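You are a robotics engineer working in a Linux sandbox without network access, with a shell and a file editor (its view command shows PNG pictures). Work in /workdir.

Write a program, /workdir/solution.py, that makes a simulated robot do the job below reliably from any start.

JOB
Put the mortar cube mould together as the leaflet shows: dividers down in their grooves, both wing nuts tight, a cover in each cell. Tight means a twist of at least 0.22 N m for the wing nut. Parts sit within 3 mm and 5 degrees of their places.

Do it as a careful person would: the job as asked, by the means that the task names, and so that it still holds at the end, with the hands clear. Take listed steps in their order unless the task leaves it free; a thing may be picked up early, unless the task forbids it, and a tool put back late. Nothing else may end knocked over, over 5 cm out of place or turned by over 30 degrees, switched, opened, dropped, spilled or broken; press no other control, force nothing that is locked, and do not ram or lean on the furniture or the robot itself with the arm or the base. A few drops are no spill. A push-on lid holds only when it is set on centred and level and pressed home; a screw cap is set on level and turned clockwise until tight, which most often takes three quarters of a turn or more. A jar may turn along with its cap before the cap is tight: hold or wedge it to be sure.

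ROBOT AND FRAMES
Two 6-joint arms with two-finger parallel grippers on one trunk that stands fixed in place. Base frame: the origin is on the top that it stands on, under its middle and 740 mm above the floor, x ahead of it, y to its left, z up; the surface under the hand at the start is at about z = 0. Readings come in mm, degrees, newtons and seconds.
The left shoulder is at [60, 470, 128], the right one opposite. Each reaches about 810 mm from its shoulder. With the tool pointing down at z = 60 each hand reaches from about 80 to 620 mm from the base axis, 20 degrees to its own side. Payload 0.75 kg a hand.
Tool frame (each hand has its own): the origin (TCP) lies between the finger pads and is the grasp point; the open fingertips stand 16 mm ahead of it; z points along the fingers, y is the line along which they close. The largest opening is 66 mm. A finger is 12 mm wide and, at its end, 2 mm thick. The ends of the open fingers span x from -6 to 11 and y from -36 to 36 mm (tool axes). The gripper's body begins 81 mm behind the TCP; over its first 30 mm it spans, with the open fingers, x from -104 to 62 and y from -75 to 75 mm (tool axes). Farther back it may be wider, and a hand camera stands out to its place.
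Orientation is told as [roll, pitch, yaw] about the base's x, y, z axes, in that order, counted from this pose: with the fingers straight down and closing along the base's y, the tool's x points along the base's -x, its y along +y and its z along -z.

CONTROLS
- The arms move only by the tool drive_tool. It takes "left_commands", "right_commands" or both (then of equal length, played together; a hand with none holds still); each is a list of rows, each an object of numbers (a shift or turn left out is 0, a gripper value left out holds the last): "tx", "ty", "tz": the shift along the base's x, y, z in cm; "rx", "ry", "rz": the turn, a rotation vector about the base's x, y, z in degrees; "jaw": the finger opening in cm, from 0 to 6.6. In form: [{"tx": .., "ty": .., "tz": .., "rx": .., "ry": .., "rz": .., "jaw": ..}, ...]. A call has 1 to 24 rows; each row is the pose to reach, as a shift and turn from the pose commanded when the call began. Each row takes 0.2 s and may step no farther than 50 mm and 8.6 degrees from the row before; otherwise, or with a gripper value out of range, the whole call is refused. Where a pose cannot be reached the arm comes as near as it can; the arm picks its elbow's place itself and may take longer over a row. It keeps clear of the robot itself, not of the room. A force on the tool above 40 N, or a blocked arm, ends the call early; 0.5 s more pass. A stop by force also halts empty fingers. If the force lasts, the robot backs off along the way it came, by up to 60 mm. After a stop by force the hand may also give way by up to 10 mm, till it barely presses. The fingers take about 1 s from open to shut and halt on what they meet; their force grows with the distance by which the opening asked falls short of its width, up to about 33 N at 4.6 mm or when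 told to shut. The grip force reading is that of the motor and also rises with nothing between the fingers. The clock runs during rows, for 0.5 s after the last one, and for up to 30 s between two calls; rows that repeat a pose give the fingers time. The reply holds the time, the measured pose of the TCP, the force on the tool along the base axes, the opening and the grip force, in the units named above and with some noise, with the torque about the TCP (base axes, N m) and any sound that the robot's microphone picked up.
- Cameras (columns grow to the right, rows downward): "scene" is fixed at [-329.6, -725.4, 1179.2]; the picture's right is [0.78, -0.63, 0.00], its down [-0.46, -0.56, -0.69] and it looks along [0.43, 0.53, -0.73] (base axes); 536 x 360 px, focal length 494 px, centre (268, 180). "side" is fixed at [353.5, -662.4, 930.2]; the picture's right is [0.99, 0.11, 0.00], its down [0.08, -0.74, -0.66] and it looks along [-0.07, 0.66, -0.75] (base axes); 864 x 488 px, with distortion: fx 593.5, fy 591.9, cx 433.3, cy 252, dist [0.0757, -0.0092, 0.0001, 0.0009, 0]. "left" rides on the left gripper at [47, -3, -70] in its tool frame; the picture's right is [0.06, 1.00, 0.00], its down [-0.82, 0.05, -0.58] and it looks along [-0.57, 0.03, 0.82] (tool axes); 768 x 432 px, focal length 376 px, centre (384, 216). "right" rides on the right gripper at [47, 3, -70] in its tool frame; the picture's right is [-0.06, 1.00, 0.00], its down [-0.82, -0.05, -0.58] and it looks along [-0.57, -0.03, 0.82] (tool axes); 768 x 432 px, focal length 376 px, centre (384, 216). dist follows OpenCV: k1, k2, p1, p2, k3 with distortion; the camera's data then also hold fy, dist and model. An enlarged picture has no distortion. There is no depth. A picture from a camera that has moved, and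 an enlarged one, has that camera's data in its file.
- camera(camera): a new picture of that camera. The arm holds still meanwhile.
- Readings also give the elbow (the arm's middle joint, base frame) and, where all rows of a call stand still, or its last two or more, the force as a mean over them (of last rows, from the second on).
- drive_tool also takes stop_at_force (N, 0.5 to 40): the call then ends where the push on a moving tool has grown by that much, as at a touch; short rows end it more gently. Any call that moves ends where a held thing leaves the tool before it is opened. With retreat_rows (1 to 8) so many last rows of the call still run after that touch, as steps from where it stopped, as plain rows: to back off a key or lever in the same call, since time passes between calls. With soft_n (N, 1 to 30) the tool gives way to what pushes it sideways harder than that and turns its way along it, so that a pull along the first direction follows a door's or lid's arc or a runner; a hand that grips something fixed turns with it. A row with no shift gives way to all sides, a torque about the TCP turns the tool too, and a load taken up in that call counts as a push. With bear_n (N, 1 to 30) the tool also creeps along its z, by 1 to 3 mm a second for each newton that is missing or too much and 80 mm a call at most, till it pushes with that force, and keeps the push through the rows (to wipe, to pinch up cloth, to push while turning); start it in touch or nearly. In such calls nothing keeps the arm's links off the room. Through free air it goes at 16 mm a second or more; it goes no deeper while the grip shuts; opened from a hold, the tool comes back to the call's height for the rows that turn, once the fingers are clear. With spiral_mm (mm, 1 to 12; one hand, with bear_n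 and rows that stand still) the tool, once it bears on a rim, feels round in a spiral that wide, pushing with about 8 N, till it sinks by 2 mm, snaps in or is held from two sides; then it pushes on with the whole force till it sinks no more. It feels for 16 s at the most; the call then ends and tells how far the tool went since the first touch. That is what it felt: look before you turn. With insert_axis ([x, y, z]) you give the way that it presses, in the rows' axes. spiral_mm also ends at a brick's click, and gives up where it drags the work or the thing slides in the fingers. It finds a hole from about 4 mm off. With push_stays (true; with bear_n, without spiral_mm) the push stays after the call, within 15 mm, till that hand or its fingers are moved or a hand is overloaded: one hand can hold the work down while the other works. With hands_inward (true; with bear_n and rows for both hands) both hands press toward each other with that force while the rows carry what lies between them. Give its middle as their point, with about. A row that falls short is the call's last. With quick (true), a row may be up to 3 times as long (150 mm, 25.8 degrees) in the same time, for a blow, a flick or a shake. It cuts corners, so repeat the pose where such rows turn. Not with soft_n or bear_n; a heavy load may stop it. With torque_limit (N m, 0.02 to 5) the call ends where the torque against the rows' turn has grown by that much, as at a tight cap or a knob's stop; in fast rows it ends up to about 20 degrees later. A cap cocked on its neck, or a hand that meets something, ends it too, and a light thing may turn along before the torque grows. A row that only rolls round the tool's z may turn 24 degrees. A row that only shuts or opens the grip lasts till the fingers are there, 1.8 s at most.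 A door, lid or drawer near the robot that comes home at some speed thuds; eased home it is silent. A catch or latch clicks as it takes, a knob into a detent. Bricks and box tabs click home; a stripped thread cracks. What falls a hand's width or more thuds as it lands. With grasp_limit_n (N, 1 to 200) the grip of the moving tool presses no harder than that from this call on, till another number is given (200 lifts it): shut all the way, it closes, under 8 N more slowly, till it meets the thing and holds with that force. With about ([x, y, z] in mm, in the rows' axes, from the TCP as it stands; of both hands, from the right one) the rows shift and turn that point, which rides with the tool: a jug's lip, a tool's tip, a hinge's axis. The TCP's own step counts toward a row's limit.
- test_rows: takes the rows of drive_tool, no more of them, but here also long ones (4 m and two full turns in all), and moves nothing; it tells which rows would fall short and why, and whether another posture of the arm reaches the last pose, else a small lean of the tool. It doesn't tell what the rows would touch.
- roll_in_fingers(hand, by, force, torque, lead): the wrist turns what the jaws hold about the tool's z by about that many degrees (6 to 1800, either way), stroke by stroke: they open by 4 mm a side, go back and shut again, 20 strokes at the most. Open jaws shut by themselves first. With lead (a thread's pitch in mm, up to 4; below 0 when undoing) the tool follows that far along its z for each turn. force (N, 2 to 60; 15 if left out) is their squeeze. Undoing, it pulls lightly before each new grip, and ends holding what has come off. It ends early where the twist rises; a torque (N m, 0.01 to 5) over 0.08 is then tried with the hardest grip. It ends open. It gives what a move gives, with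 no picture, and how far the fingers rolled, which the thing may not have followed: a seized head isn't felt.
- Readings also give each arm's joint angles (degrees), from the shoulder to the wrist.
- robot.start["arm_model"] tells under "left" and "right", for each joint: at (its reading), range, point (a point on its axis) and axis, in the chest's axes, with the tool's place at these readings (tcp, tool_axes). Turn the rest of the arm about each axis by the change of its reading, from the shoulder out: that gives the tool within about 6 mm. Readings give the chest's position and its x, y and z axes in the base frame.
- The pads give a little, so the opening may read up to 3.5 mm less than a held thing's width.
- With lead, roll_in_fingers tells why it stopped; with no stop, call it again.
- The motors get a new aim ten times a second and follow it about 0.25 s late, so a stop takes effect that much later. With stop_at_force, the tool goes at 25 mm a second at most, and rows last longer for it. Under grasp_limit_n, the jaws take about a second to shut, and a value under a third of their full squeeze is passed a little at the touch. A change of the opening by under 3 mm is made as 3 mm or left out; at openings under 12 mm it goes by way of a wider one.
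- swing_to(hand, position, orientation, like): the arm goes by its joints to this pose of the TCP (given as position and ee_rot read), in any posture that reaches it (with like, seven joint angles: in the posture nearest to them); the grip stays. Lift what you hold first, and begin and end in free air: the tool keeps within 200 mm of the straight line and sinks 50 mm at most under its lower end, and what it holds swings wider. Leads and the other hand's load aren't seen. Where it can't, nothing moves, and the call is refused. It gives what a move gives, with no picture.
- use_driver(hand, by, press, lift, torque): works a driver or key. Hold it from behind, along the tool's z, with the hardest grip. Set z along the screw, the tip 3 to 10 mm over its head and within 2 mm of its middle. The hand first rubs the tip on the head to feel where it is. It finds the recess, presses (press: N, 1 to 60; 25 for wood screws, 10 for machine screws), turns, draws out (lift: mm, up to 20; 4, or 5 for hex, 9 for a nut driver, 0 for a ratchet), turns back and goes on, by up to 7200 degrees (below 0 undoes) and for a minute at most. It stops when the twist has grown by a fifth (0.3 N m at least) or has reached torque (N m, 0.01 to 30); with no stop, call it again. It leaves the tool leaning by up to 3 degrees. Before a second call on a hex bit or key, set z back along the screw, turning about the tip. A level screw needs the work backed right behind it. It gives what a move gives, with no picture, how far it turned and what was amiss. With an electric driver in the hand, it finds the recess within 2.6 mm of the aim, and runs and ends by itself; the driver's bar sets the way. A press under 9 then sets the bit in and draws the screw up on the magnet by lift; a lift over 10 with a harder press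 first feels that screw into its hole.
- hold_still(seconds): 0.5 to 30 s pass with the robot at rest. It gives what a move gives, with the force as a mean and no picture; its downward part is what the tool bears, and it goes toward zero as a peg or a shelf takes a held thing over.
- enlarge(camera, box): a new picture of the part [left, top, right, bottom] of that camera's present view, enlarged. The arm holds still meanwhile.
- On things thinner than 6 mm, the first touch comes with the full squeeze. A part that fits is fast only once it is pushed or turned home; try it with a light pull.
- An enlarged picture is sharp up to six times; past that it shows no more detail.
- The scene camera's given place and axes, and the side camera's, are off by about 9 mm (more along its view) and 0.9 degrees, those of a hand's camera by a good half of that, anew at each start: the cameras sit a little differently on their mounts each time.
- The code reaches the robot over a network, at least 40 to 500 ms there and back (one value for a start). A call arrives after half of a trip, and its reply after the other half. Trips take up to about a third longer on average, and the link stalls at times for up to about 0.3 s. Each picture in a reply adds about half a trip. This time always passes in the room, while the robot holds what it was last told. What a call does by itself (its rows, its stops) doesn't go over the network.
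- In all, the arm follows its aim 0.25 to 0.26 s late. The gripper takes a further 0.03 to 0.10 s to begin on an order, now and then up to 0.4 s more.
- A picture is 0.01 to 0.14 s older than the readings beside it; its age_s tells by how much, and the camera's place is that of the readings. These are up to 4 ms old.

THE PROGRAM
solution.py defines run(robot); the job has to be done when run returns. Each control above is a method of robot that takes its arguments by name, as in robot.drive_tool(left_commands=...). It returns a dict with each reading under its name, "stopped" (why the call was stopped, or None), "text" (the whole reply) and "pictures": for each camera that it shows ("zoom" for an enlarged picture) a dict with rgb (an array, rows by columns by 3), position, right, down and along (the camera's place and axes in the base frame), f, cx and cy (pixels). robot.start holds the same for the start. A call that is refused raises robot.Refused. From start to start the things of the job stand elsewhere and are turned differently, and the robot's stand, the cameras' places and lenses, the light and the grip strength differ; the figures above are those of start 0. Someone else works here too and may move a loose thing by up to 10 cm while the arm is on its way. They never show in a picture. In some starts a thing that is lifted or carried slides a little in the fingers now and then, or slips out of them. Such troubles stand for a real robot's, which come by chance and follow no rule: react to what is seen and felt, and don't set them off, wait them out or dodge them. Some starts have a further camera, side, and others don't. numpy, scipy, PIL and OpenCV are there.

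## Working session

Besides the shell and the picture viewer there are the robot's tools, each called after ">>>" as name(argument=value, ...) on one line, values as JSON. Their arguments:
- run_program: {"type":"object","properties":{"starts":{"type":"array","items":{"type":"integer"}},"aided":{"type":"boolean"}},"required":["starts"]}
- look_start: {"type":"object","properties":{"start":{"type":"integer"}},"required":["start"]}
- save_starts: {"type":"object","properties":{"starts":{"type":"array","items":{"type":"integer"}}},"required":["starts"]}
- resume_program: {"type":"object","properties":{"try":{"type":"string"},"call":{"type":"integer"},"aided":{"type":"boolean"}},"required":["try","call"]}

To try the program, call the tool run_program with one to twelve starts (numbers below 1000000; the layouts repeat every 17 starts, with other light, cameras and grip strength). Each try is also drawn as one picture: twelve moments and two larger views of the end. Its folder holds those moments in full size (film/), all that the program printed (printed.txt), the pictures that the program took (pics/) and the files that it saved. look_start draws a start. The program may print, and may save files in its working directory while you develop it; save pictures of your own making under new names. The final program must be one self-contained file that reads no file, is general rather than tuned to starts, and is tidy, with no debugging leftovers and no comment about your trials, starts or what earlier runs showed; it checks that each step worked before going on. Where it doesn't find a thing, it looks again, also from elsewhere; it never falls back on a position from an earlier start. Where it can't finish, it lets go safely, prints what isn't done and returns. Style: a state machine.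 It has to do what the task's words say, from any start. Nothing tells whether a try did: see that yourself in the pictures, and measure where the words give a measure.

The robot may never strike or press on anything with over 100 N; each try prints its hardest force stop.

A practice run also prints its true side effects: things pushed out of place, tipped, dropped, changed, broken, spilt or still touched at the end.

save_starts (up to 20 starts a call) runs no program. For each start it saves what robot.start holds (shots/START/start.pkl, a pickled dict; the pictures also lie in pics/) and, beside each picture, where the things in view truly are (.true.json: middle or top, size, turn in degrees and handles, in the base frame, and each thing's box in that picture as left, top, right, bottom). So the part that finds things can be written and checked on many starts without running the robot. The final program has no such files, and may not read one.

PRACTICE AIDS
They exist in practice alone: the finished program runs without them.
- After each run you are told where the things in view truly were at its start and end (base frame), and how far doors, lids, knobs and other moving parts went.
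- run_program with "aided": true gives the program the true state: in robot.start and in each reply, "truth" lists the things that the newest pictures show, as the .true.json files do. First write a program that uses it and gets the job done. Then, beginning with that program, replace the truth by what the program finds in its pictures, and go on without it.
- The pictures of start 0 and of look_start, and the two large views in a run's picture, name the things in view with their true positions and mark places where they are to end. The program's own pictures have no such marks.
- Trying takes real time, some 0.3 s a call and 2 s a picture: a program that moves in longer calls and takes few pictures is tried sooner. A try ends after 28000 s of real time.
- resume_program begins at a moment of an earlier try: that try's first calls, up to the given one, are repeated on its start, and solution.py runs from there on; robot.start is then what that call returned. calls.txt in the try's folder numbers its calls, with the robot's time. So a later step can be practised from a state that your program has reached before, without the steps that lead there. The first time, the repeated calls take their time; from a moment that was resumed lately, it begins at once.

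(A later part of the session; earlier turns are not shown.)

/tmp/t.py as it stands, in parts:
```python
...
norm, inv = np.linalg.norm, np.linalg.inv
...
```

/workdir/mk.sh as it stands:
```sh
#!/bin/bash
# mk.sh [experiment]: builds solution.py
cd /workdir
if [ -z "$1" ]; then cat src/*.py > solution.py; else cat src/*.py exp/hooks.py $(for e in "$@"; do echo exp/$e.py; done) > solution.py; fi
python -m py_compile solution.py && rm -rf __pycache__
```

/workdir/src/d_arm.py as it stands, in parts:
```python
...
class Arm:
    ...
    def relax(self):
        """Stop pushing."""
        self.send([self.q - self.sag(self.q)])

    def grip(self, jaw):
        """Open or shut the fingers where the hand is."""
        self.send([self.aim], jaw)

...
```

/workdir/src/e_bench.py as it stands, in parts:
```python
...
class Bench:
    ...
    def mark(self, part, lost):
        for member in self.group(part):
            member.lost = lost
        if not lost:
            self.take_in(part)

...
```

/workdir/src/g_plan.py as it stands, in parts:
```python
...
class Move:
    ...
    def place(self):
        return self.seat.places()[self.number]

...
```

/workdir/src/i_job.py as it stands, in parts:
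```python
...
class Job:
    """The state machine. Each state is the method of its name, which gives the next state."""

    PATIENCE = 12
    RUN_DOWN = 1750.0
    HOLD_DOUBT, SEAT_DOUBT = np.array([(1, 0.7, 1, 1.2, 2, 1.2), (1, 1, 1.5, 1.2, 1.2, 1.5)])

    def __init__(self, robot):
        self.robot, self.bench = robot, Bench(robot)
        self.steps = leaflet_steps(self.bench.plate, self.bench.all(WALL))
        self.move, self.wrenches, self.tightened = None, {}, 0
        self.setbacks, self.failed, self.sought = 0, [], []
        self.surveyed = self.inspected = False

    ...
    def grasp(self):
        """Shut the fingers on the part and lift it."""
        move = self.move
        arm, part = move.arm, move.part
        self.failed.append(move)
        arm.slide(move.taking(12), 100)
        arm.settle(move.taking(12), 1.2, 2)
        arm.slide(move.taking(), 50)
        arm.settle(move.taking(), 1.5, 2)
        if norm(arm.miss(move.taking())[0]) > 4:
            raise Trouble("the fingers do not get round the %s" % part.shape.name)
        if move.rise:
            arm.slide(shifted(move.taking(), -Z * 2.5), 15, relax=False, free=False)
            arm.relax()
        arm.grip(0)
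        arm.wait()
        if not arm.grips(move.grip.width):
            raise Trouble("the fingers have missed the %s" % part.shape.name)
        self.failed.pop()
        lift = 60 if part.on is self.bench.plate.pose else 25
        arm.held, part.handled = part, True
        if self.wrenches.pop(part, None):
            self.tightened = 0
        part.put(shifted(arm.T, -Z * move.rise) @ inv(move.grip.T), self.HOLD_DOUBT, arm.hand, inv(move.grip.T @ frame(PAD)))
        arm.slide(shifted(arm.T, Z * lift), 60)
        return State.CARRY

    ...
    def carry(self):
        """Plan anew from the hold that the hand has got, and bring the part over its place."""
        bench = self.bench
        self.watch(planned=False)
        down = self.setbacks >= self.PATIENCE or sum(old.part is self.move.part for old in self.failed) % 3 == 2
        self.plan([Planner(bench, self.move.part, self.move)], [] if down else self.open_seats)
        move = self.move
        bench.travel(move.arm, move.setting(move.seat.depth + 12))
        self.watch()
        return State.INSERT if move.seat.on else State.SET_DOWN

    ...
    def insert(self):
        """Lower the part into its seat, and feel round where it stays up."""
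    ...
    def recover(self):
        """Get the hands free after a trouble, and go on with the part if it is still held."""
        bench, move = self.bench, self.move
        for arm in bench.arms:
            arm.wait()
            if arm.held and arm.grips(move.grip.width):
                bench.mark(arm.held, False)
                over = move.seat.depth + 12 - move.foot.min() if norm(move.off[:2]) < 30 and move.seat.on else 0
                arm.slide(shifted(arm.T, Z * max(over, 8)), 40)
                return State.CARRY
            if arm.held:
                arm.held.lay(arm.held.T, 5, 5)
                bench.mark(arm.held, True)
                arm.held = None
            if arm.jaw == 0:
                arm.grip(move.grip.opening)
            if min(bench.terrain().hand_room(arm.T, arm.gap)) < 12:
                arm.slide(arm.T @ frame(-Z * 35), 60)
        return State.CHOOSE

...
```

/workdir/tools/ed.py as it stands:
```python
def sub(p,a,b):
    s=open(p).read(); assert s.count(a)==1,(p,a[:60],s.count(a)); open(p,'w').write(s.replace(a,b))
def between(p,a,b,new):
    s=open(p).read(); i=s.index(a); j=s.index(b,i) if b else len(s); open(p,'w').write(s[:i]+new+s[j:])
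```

```bash
cd /workdir; cat src/b_parts.py | sed -n '60,216p'
```

```text
        s.block((a * x0, -y1, 0), (a * x1, y1, top))
        s.box((a * x1, -a * 18, 0), (a * 141, a * 18, lug), skip=(3,))
        s.rim(a * STUD_X, 0, lug, 4.8, bore=True)
        s.edge((a * x1, -18, lug), (a * x1, 18, lug), Z, a * X, hollow=True)
    return s.finish()


def spacer_shape():
    s = Shape("spacer", "dark", 0.2, 0)
    s.cone(0, 0, 0, 11, 20, 11)
    for z, up in ((0, -1), (20, 1)):
        s.rim(0, 0, z, 11, up)
        s.rim(0, 0, z, 4.4, up, bore=True)
    return s.finish()


def nut_shape():
    """Its wings stand out along x."""
    s = Shape("wing nut", "grey", 0.3, 180)
    s.cone(0, 0, 0, 9.05, 12.35, 9.05)
    for z, up in ((0, -1), (12.35, 1)):
        s.rim(0, 0, z, 9.05, up)
        s.rim(0, 0, z, 4.25, up, bore=True)
    for a in (-1, 1):
        wing = np.array([(a * x, -a * 2.1, z) for x, z in
                         ((8.85, 3), (15.1, 5.75), (21.85, 14.5), (21.8, 24), (14.1, 24), (7.5, 12.35))])
        s.outline(wing, -a * Y, 4.2, skip=(5,))
        s.solids.append(Solid(np.vstack([wing, wing * [1, -1, 1]])))
    return s.finish()


def cover_shape():
    s = Shape("cover", "orange", 0.4, 90)
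    s.box((-23.3, -23.3, 0), (23.3, 23.3, PLUG))
    s.box((-26.7, -26.7, PLUG), (26.7, 26.7, 9.7))
    s.cone(0, 0, 9.7, 8.5, 21, 8.5)
    s.cone(0, 0, 24, 10.2, 38, 10.2)
    s.cone(0, 0, 21, 8.5, 40, 9.5, seen=False)
    s.rim(0, 0, 9.7, 8.5, hollow=True)
    s.rim(0, 0, 39.3, 9.5)
    return s.finish()


def rack_shape():
    s = Shape("rack", "wood", period=180)
    s.box((-70, -34.9, 0), (70, 34.9, 5.5))
    ends = [-70] + [x + a * 4 for x in RACK_SLOTS for a in (-1, 1)] + [70]
    for x0, x1 in zip(ends[::2], ends[1::2]):
        s.box((x0, -34.9, 5.5), (x1, 34.9, 15.5), back=False)
    return s.finish()


def finger_shape(side):
    """In the tool's axes, with its pad at y = 0."""
    s = Shape("finger", "dark")
    front, back, heel, tip, knuckle = np.array(
        [(9, 0, 16), (-0.7, 0, 16), (-23.2, 6.1, -45), (9.1, 1.9, 16), (18.4, 21.5, -30)]) * [1, side, 1]
    s.edge(front, back, -side * Y, Z)
    s.edge(back, heel, -side * Y, -X)
    s.edge(tip, tip + 0.8 * (knuckle - tip), X, side * Y + 0.3 * Z)
    rest = np.array([(-0.7, 1.9, 16), (-23.2, 28, -45), (18, 2, -45), (18, 28, -45)]) * [1, side, 1]
    s.solids.append(Solid(np.vstack([front, back, heel, tip, knuckle, rest])))
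    s.block((-23, side * 5, -78), (23, side * 43, -37))
    return s.finish()


def palm_shape():
    s = Shape("palm", "dark")
    s.block((-26, -76, -115), (31, 76, -74))
    s.block((-35, -62, -110), (-26, 62, -72))
    s.block((-106, -24, -150), (-26, 24, -82))
    s.block((31, -16, -92), (63, 16, -58))
    s.block((-36, -40, -235), (36, 40, -115))
    return s.finish(13)


def leaflet_shape():
    """Its foot runs along y, and it leans back along x."""
    s = Shape("leaflet", "white")
    up, half = np.array([152, 0, 262.5]), 213.3 * Y
    s.outline([half, -half, up - half, up + half], unit(np.cross(up, Y)), 2, back=False)
    for share in np.arange(0, 1, 0.05):
        low, high = share * up, (share + 0.05) * up
        s.solids.append(Solid([p + side * half for p in (low, high, low + 4 * X, high + 4 * X) for side in (-1, 1)]))
    s.solids.append(Solid([p + side * half for p in (4 * X, 190 * X, 40 * Z + 190 * X, 40 * Z + 25 * X) for side in (-1, 1)]))
    return s.finish(40)


def stand_shape():
    """The robot's post, which leans back, and the feet of its arms."""
    s = Shape("stand", "dark")
    s.cone(0, 0, 0, 55, 100, 45, seen=False)
    s.solids.append(Solid(np.vstack([corners((x - 30, -30, z), (x + 30, 30, z)) for x, z in ((-10, 100), (-220, 850))])))
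    for y in (-470, 470):
        s.cone(60, y, 0, 110, 15, 110, seen=False)
        s.cone(60, y, 0, 65, 170, 65, seen=False)
    return s.finish(200)


def limb_shape(length):
    s = Shape("limb", "dark")
    s.block((-45, -45, -40), (45, 45, length + 45))
    return s.finish(200)


def block_shape(low, high):
    s = Shape("block", "dark")
    s.block(low, high)
    return s.finish(500)


PLATE, WALL, DIVIDER, COLLAR = plate_shape(), wall_shape(), divider_shape(), collar_shape()
SPACER, NUT, COVER, RACK = spacer_shape(), nut_shape(), cover_shape(), rack_shape()
FINGERS, PALM, LIMB = {side: finger_shape(side) for side in (-1, 1)}, palm_shape(), limb_shape(303)
LEAFLET, STAND = leaflet_shape(), stand_shape()
KIT = {PLATE: 1, COLLAR: 1, COVER: 3, RACK: 1, WALL: 2, NUT: 2, SPACER: 2, DIVIDER: 4}
REVERSIBLE = (WALL, DIVIDER, SPACER)
UPRIGHT = np.eye(4)


def lying(shape, tilts, rolls):
    """Poses of a part that touches the table, rolled about its own z and then tilted about x by these angles."""
    turns = [spin(X, tilt) @ spin(Z, roll) for tilt in tilts for roll in rolls]
    return [frame((0, -R[1] @ shape.middle, -np.min(shape.points @ R[2])), R) for R in turns]


QUARTERS = (0, 90, 180, 270)
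# How a part may be found at first, how else it can come to rest, and from which leans it falls upright.
LAID_OUT = {shape: [UPRIGHT] for shape in KIT} | {NUT: [UPRIGHT] + lying(NUT, [90], [0])}
FALLEN = {WALL: lying(WALL, [90], QUARTERS), DIVIDER: lying(DIVIDER, [90], QUARTERS),
          SPACER: lying(SPACER, [90], range(0, 360, 30)),
          COVER: lying(COVER, [120], QUARTERS) + lying(COVER, [180], [0]),
          NUT: lying(NUT, [90], (15, 165, 195, 345)) + lying(NUT, [119], (0, 180))}
LEANING = {COVER: lying(COVER, (20, 40), QUARTERS), NUT: lying(NUT, (20, 33), (0, 180))}


def rests_of(shape):
    return LAID_OUT[shape] + FALLEN.get(shape, [])


def unlike(shape, poses):
    """Those of the poses that don't merely repeat another by the shape's symmetry."""
    return [T for T in poses if (np.degrees(np.arctan2(*T[2, :2].round(6) + 0.0)) + 0.1) % 360 < max(shape.period, 1)]


def tumbles_of(shape):
    """A coarse grid of all the ways in which a part may lie across other things."""
    poses = [UPRIGHT]
    for tilt in np.arange(22.5, 91 if shape in REVERSIBLE else 181, 22.5):
        poses += lying(shape, [tilt], np.linspace(0, 360, 4 * round(4 * np.sin(np.radians(tilt))) or 1, endpoint=False))
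    return [T for T in unlike(shape, poses) if np.max(carry(T, shape.points)[:, 2]) < 140]


def settled(shape, T):
    """The pose that a part takes when it is let go at T on the table, and the rest that it is then in."""
    rest = max(rests_of(shape), key=lambda rest: rest[2, :3] @ T[2, :3])
    return flat(*carry(T, shape.middle)[:2], yaw_of(T @ inv(rest))) @ rest, rest
```

```bash
cd /workdir; grep -n -A3 'if move.rise' backup/src_0610/i_job.py; grep -n -B4 -A2 'STOP' runs/046_start122/log.txt | cut -c1-200 | tail -50; cat src/d_arm.py | sed -n '/^class Arm/,$p'
```

```text
183:        if move.rise:
184-            arm.slide(shifted(move.taking(), -Z * 3), 15, relax=False, free=False)
185-        arm.grip(0)
186-        arm.wait()
424- 736 1302.4   look#235 x1 l hand [0.4 -1.9 3.3 -0.0 0.3 -0.1] sup [0.89 849.28] 0.2s | wing nut [-2.0 -1.5 0.0 0.0 0.0 -0.4] sup [0.88 240.86 0.88] gap 57.8 
425- 736 1302.4 GRASP
426: 741 1309.2 STOP drive_tool stopped in row 1 (left hand): the force on the tool passed its limit at 42 N (the readings are from after the stop); the commanded pose is now the measured one
427- 741 1309.2 ** grasp: the left hand was stopped: stopped in row 1 (left hand): the force on the tool passed its limit at 42 N (the readings are from after the stop); the commanded pose is now the 
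428- 741 1309.2 RECOVER
--
432- 753 1314.7   plan wing nut left at [187 312 14] -> SPOT [180 304 9] tilt 19/18 q3 145/139 cost 13.7 early 9 20.4s
433- 753 1314.7 REACH
434- 757 1345.2   look#236 x1 l hand [-0.1 0.4 -1.2 0.0 -0.1 0.5] sup [0.79 463.40] 0.2s | wing nut [0.9 1.1 0.0 0.0 -0.0 0.3] sup [0.82 232.71 0.80] gap 57.8 
435- 757 1345.2 GRASP
436: 763 1353.9 STOP drive_tool stopped in row 1 (left hand): the force on the tool passed its limit at 52 N (the readings are from after the stop); the commanded pose is now the measured one
437- 763 1353.9 ** grasp: the left hand was stopped: stopped in row 1 (left hand): the force on the tool passed its limit at 52 N (the readings are from after the stop); the commanded pose is now the 
438- 763 1353.9 RECOVER
--
443- 777 1359.7   plan wing nut left at [186 312 14] -> SPOT [180 304 9] tilt 19/18 q3 144/139 cost 13.7 early 9 20.0s
444- 777 1359.7 REACH
445- 781 1389.8   look#237 x1 l hand [-0.5 0.6 1.3 0.1 -0.1 -0.3] sup [0.89 883.14] 0.2s | wing nut [2.4 0.1 0.0 0.0 -0.0 2.2] sup [0.88 237.77 0.87] gap 58.3 
446- 781 1389.8 GRASP
447: 785 1395.8 STOP drive_tool stopped in row 1 (left hand): the force on the tool passed its limit at 40 N (the readings are from after the stop); the commanded pose is now the measured one
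448- 785 1395.8 ** grasp: the left hand was stopped: stopped in row 1 (left hand): the force on the tool passed its limit at 40 N (the readings are from after the stop); the commanded pose is now the 
449- 785 1395.8 RECOVER
--
453- 797 1401.5   plan wing nut left at [185 314 14] -> SPOT [180 304 9] tilt 19/18 q3 146/139 cost 13.8 early 9 21.0s
454- 797 1401.5 REACH
455- 801 1432.5   look#238 x1 l hand [-0.5 0.6 -1.2 0.1 -0.0 0.4] sup [0.80 484.01] 0.2s | wing nut [1.2 1.2 0.0 0.0 -0.0 0.1] sup [0.85 238.46 0.84] gap 57.8 
456- 801 1432.5 GRASP
457: 805 1438.5 STOP drive_tool stopped in row 1 (left hand): the force on the tool passed its limit at 48 N (the readings are from after the stop); the commanded pose is now the measured one
458- 805 1438.5 ** grasp: the left hand was stopped: stopped in row 1 (left hand): the force on the tool passed its limit at 48 N (the readings are from after the stop); the commanded pose is now the 
459- 805 1438.5 RECOVER
--
563-1094 2060.4   look#278 x1 l hand [-0.1 -0.0 0.2 -0.0 -0.1 0.0] sup [0.87 3284.70] 0.6s | wing nut [-0.2 0.1 0.2 0.0 0.0 -7.8] sup [0.93 197.80 0.92] gap 28.8 
564-1097 2069.0   roll l tilt 0 -52->161 of 162 twist 0.08 turned 1695 False
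565-1099 2071.7 TIGHTEN
566-1103 2081.3   look#279 x1 l hand [-0.2 0.1 -0.1 -0.0 0.1 -0.1] sup [0.87 3267.79] 0.6s | wing nut [0.1 -0.1 0.4 0.0 0.0 -5.4] sup [0.92 198.60 0.91] gap 28.8 
567:1108 2090.9 STOP drive_tool stopped in row 10 (left hand): the torque grew by the amount asked; the commanded pose is now the measured one
568-1118 2100.0   roll l tilt 0 -52->62 of 162 twist 0.51 turned 1868 True
569-1120 2102.7 ** a wing nut is tight after 5.4 turns
--
571-1126 2124.1   look#280 x1 r hand [-0.1 0.2 1.0 0.3 -0.1 0.1] sup [0.72 2308.21] 0.6s | wing nut [0.3 -0.1 -0.2 0.0 0.0 -3.9] sup [0.91 193.19 0.90] gap 28.8 
572-1130 2135.9   roll r tilt 0 -118->101 of 102 twist 0.28 turned 1750 False
573-1132 2138.6 TIGHTEN
574-1136 2148.5   look#281 x1 r hand [-0.3 0.0 0.1 -0.0 0.0 -0.0] sup [0.71 2440.22] 0.6s | wing nut [-0.2 -0.0 -0.0 0.0 0.0 0.5] sup [0.91 235.46 0.89] gap 28.8 
575:1140 2156.0 STOP drive_tool stopped in row 7 (right hand): the torque grew by the amount asked; the commanded pose is now the measured one
576-1142 2157.9   roll r tilt 0 -120->-62 of 100 twist 0.82 turned 1928 True
577-1144 2160.8 ** a wing nut is tight after 5.4 turns
578-1144 2160.8 TIGHTEN
579-1149 2176.4   look#282 x1 l hand [-0.0 -0.3 0.1 0.0 0.1 0.1] sup [0.83 2180.83] 0.5s | wing nut [0.3 -0.2 0.4 0.0 0.0 0.0] sup [0.89 229.64 0.87] gap 28.8 
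580:1152 2182.8 STOP drive_tool stopped in row 8 (left hand): the torque grew by the amount asked; the commanded pose is now the measured one
581-1156 2186.5   roll l tilt 0 20->65 of 162 twist 0.68 turned 1942 True
582-1158 2189.3 ** a wing nut is tight after 5.4 turns
class Arm:
    """One arm. Its joints stick till their aim is a band ahead, so every move aims that much beyond."""

    LOW, HIGH = np.array([-75.5, -30, 34, -160, 15, -168]), np.array([63, 67, 160, 160, 122, 168])
    STIFFNESS = np.array([4.0, 2.1, 3.0, 0.7, 1.4, 0.4])
    JOINT_STEP = np.array([4.0, 4.0, 4.5, 7.0, 6.0, 7.5])

    def __init__(self, robot, name):
        self.robot, self.name, self.side = robot, name, 1 if name == "left" else -1
        self.shoulder = np.array([60.0, 470.0 * self.side, 128.0])
        self.calibration = Calibration(self.shoulder)
        self.low, self.high = self.LOW.copy(), self.HIGH.copy()
        self.low[0], self.high[0] = sorted([self.side * self.LOW[0], self.side * self.HIGH[0]])
        self.parked = np.array([-5.0, -10, 90, 0, 100, 0] if name == "left" else [-45.0, 20, 75, 0, 85, 0])
        self.offset, self.hand = np.eye(4), Pose(np.eye(4), (1, 1))
        self.held, self.jaw = None, FULL_OPENING
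        self.wait()
        self.aim = self.q - self.sag(self.q)
        camera = camera_frame(robot.camera(camera=name)["pictures"][name])
        self.mount = Pose(inv(shifted(links(self.q)[0], self.shoulder)) @ camera, (3.5, 3.5, 5, 0.35, 0.35, 0.35))

    def find_camera(self):
        """Learn how the hand's camera sits from the fingers in its pictures."""
        views = []
        for jaw in (36, 10, FULL_OPENING):
            self.grip(jaw)
            views.append(View(self.robot.camera(camera=self.name)["pictures"][self.name], self.mount))
            views[-1].bodies = gripper(np.eye(4), self.gap)[:2]
        if Fit(views, [self.mount], rounds=4).support()[0] < 0.6:
            self.mount.T = self.mount.prior
            raise Trouble("the %s camera does not show the fingers" % self.name)

    def read(self, reply):
        R = Rotation.from_euler("xyz", reply[self.name + "_ee_rot"], degrees=True).as_matrix() @ DOWN
        self.q = joints_of(frame(reply[self.name + "_position"] - self.shoulder, R))
        self.gap, self.stopped = reply[self.name + "_finger_gap"], reply["stopped"]
        self.force, self.torque = np.array(reply[self.name + "_force"]), np.array(reply[self.name + "_torque"])
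        self.hand.T = self.T

    @property
    def load(self):
        return self.held.shape.weight if self.held else 0.0

    @property
    def twist(self):
        """The torque against a roll that turns clockwise as the hand sees it, in N m."""
        return -self.torque @ self.T[:3, 2]

    def pose_at(self, q):
        T = self.calibration.pose(q, self.load)
        return frame(T[..., :3, 3] + self.offset[:3, 3], self.offset[:3, :3] @ T[..., :3, :3])

    @property
    def T(self):
        return self.pose_at(self.q)

    def limbs(self):
        ends = links(self.q)[1][1:4] + self.shoulder
        across = spin(Z, self.q[0]) @ Y
        return [Body(LIMB, frame(a, np.c_[np.cross(across, unit(b - a)), across, unit(b - a)]))
                for a, b in zip(ends, ends[1:])]

    def seen_at(self, T):
        """Take T as the hand's true pose, here and nearby."""
        model = self.calibration.pose(self.q, self.load)
        self.offset, self.hand.T = frame(T[:3, 3] - model[:3, 3], T[:3, :3] @ model[:3, :3].T), T

    def joints(self, T):
        plain = frame(T[..., :3, 3] - self.offset[:3, 3], self.offset[:3, :3].T @ T[..., :3, :3])
        return self.calibration.joints(plain, self.load)

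    def farthest_back(self, q):
        """The least shoulder angle at which the upper arm stays off a wall beside the robot."""
        return -np.degrees(np.arcsin(0.25 / np.sin(np.radians(-self.side * q[..., 0])).clip(0.25, 1)))

    def room(self, q):
        """How many degrees the joint nearest to its limit has left."""
        return np.minimum(np.minimum(q - self.low, self.high - q).min(-1), q[..., 1] - self.farthest_back(q))

    def strain(self, q):
        """How awkward a posture is. Near full stretch the joints' friction reads as a large force."""
        room = self.room(q)
        cost = (25 / (q[..., 2] - 22).clip(1)) ** 4 + 3 / (room.clip(0) + 3) + (8 / q[..., 4].clip(1)) ** 2
        return np.where(room < 0, np.inf, cost)

    def band(self, q):
        return np.array([0.12, 0.35 + 0.1 * abs(torques(q, self.load)[1]), 0.42, 0.18, 0.23, 0.17])

    def sag(self, q):
        weight = torques(q)
        return (torques(q, self.load) - weight) / self.STIFFNESS + weight * [0, 0.2, 0.1, 0, 0, 0]

    def rows(self, aims, **more):
        """The rows of one call that lead through these joint aims."""
        start, turned, rows = links(self.aim)[0], np.zeros(3), []
        for T in links(np.array(aims))[0]:
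            short = turn_of(T[:3, :3] @ start[:3, :3].T)
            turned = min(short, short - 360 * unit(short), key=lambda vector: norm(vector - turned))
            values = np.r_[(T[:3, 3] - start[:3, 3]) / 10, turned]
            rows.append(dict(zip(("tx", "ty", "tz", "rx", "ry", "rz"), map(float, values)), **more))
        return {self.name + "_commands": rows}

    def send(self, aims, jaw=None, expect_stop=False, **options):
        """Play joint aims, one for each row or more where a step is too long. False after an expected stop."""
        steps, last = [], self.aim
        for aim in aims:
            step = step_between(links(last)[0], links(aim)[0])
            count = int(max(norm(step[:3]) / 47, norm(step[3:]) / 8.2)) + 1
            steps += list(np.linspace(last, aim, count + 1)[1:])
            last = aim
        self.jaw = self.jaw if jaw is None else jaw
        for first in range(0, len(steps), 24):
            call = steps[first:first + 24]
            self.read(self.robot.drive_tool(**self.rows(call, jaw=self.jaw / 10), **options))
            self.aim = self.q - self.sag(self.q) if self.stopped else call[-1]
            if self.stopped and not expect_stop:
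                raise Trouble("the %s hand was stopped: %s" % (self.name, self.stopped))
            if self.stopped:
                return False
        return True

    def reaches(self, hands):
        """Whether the robot itself finds these poses, in turn, in reach and clear of its body."""
        goals = self.joints(np.array(hands))
        above = goals[0] + [0, -15, 0, 0, 15, 0]
        lead = np.linspace(self.aim, above.clip(self.low, self.high), 15)[1:]
        verdict = self.robot.test_rows(**self.rows([*lead, *goals])).get(self.name + " hand would fall short", "")
        return all(int(row) <= len(lead) for row in re.findall(r"\d+", verdict.split("(")[0]))

    def follow(self, path, jaw=None, relax=True, free=True, **options):
        """Move through joint angles, one set for each row.

        With relax the joints end unstrained. A free move is one that touches nothing:
        what it falls short by is then put down to the model and not to a push.
        """
        path = np.array([self.q, *path])
        moving = np.ptp(path, axis=0) > 0.04
        ways = np.sign(np.diff(path, axis=0)) * moving
        ways = np.vstack([ways[:1], ways])
        aims = [q - self.sag(q) + way * self.band(q) for q, way in zip(path, ways)]
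        aims += [aims[-1], path[-1] - self.sag(path[-1])] if relax else []
        before = self.q
        if self.send(aims, jaw, **options) and free:
            band, neutral = self.band(self.q), self.q - self.sag(self.q)
            slid = (ways[-1] * (self.q - before) > 0.3) | (np.ptp(path, axis=0) > 3)
            self.aim = neutral + np.where(slid, 0 if relax else ways[-1] * band,
                                          np.clip(self.aim - neutral, -band, band))

    def duration(self, path):
        """The rows that each leg of a path needs. Near full stretch a brisk move reads as a large force."""
        steps = np.abs(np.diff(path, axis=0)) / self.JOINT_STEP
        steps[:, 1:3] /= ((np.minimum(path[1:], path[:-1])[:, 2:3] - 38) / 45).clip(0.2, 1)
        return steps.max(1)

    @staticmethod
    def eased(count):
        """Shares of a way for about so many rows at full speed, with a gentle start and end."""
        steps = np.ones(int(np.ceil(count)))
        steps = np.r_[0.5, steps, 0.55, 0.2] if count > 1.5 else steps if count > 0 else np.ones(1)
        return np.cumsum(steps) / steps.sum()

    def line(self, T, speed=100.0):
        """Joint angles along the straight way to T, at a speed in mm a second."""
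        start = self.T
        step = step_between(start, T)
        count = max(norm(step[:3]) / (0.2 * speed), self.duration(np.array([self.q, self.joints(T)]))[0])
        return [self.joints(nudge(start, share * step)) for share in self.eased(count)]

    def slide(self, T, speed=100.0, **how):
        self.follow(self.line(T, speed), **how)

    def miss(self, T):
        """How far the hand is from T: the shift along the base's axes and the turn in degrees."""
        now = self.T
        return T[:3, 3] - now[:3, 3], norm(turn_of(T[:3, :3] @ now[:3, :3].T))

    def settle(self, T, within=1.0, tries=4):
        for _ in range(tries):
            shift, twist = self.miss(T)
            if norm(shift) < within and twist < 0.4 + 0.3 * within:
                break
            self.slide(T, 40)

    def relax(self):
        """Stop pushing."""
        self.send([self.q - self.sag(self.q)])

    def grip(self, jaw):
        """Open or shut the fingers where the hand is."""
        self.send([self.aim], jaw)

    def grips(self, width):
        """Whether the shut fingers have something of about this width between them."""
        return max(width - 5, 1.5) < self.gap < width + 4

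    def wait(self, seconds=0.5):
        self.read(self.robot.hold_still(seconds=seconds))


def finger_skin(gap):
    return np.vstack([shape.skin + Y * side * gap / 2 for side, shape in FINGERS.items()])


def gripper(hand, gap):
    return [Body(shape, hand, frame(Y * side * gap / 2)) for side, shape in FINGERS.items()] + [Body(PALM, hand)]
```

```bash
cd /workdir; python - <<'E'
import sys; sys.path.insert(0,'tools')
from ed import *
p='src/i_job.py'
sub(p,'''relax=False, free=False)
            arm.relax()
        arm.grip(0)''','''relax=False, free=False)
            if norm(arm.force) > 22:
                arm.relax()
        arm.grip(0)''')
sub(p,'''        arm.held, part.handled = part, True
''','''        arm.held, part.handled, self.snags = part, True, 0
''')
sub(p,'''down = self.setbacks >= self.PATIENCE or sum(old.part is self.move.part for old in self.failed) % 3 == 2''','''down = self.setbacks >= self.PATIENCE or self.snags >= 3''')
sub(p,'''                bench.mark(arm.held, False)
''','''                self.snags += 1
                bench.mark(arm.held, False)
''')
sub(p,'''self.setbacks, self.failed, self.sought = 0, [], []
        self.surveyed''','''self.setbacks, self.snags, self.failed, self.sought = 0, 0, [], []
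        self.surveyed''')
sub(p,'PATIENCE = 12','PATIENCE = 18')
sub(p,'''"""Plan anew from the hold that the hand has got, and bring the part over its place."""''','''"""Plan anew from the hold that the hand has got, and bring the part over its place.

        A hold that gives trouble again and again is given up: the part then goes to the table.
        """''')
E
./mk.sh dbg
```

```text
(no output)
```

>>> run_program(starts=[143])

```text
start 143: the program ran to its end; ended at 1885 s after 1087 calls; force stops 0; side effects: none; picture: runs/048_start143/film.png
truly, at the start (base frame, mm): mould plate middle [349.0, 77.0, 49.0], turned -91.0 degrees; mould wall middle [482.0, 240.0, 25.0], turned -84.0 degrees; mould wall middle [436.0, 21.0, 25.0], turned 92.0 degrees; divider middle [297.0, 420.0, 31.0], turned -68.0 degrees; divider middle [310.0, 387.0, 31.0], turned -68.0 degrees; divider middle [324.0, 354.0, 31.0], turned -68.0 degrees; divider middle [337.0, 320.0, 31.0], turned -68.0 degrees; filling collar middle [341.0, -190.0, 10.0], turned 4.0 degrees; spacer middle [258.0, 12.0, 10.0], turned -58.0 degrees; spacer middle [279.0, -287.0, 10.0], turned 119.0 degrees; cell cover middle [451.0, 507.0, 20.0], turned 124.0 degrees; cell cover middle [420.0, 329.0, 20.0], turned 88.0 degrees; cell cover middle [220.0, 224.0, 20.0], turned 136.0 degrees; wing nut middle [478.0, -38.0, 9.0], turned -87.0 degrees; wing nut middle [194.0, 35.0, 9.0], turned -4.0 degrees; pier brick middle [438.0, -359.0, 17.0], turned 93.0 degrees
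truly, at the end (base frame, mm): mould plate middle [349.0, 77.0, 49.0], turned -91.0 degrees; mould wall middle [318.0, 77.0, 39.0], turned 89.0 degrees; mould wall middle [382.0, 76.0, 39.0], turned -91.0 degrees; divider middle [348.0, -8.0, 39.0], turned 89.0 degrees; divider middle [351.0, 160.0, 39.0], turned 89.0 degrees; divider middle [350.0, 48.0, 39.0], turned -91.0 degrees; divider middle [350.0, 104.0, 39.0], turned -91.0 degrees; filling collar middle [350.0, 77.0, 74.0], turned 89.0 degrees; spacer middle [351.0, 202.0, 80.0], turned -83.0 degrees; spacer middle [347.0, -49.0, 80.0], turned -52.0 degrees; cell cover middle [349.0, 20.0, 78.0], turned -1.0 degrees; cell cover middle [350.0, 76.0, 78.0], turned -91.0 degrees; cell cover middle [351.0, 131.0, 78.0], turned -91.0 degrees; wing nut middle [352.0, 202.0, 102.0], turned 117.0 degrees; wing nut middle [347.0, -49.0, 102.0], turned 63.0 degrees; keystone middle [474.0, -780.0, 36.0], turned -95.0 degrees
209 grasp: the fingers do not get round the wall
1043 tighten: the fingers came down on a wing
1602 tighten: the fingers came down on a wing
1884 The mould is together.
```

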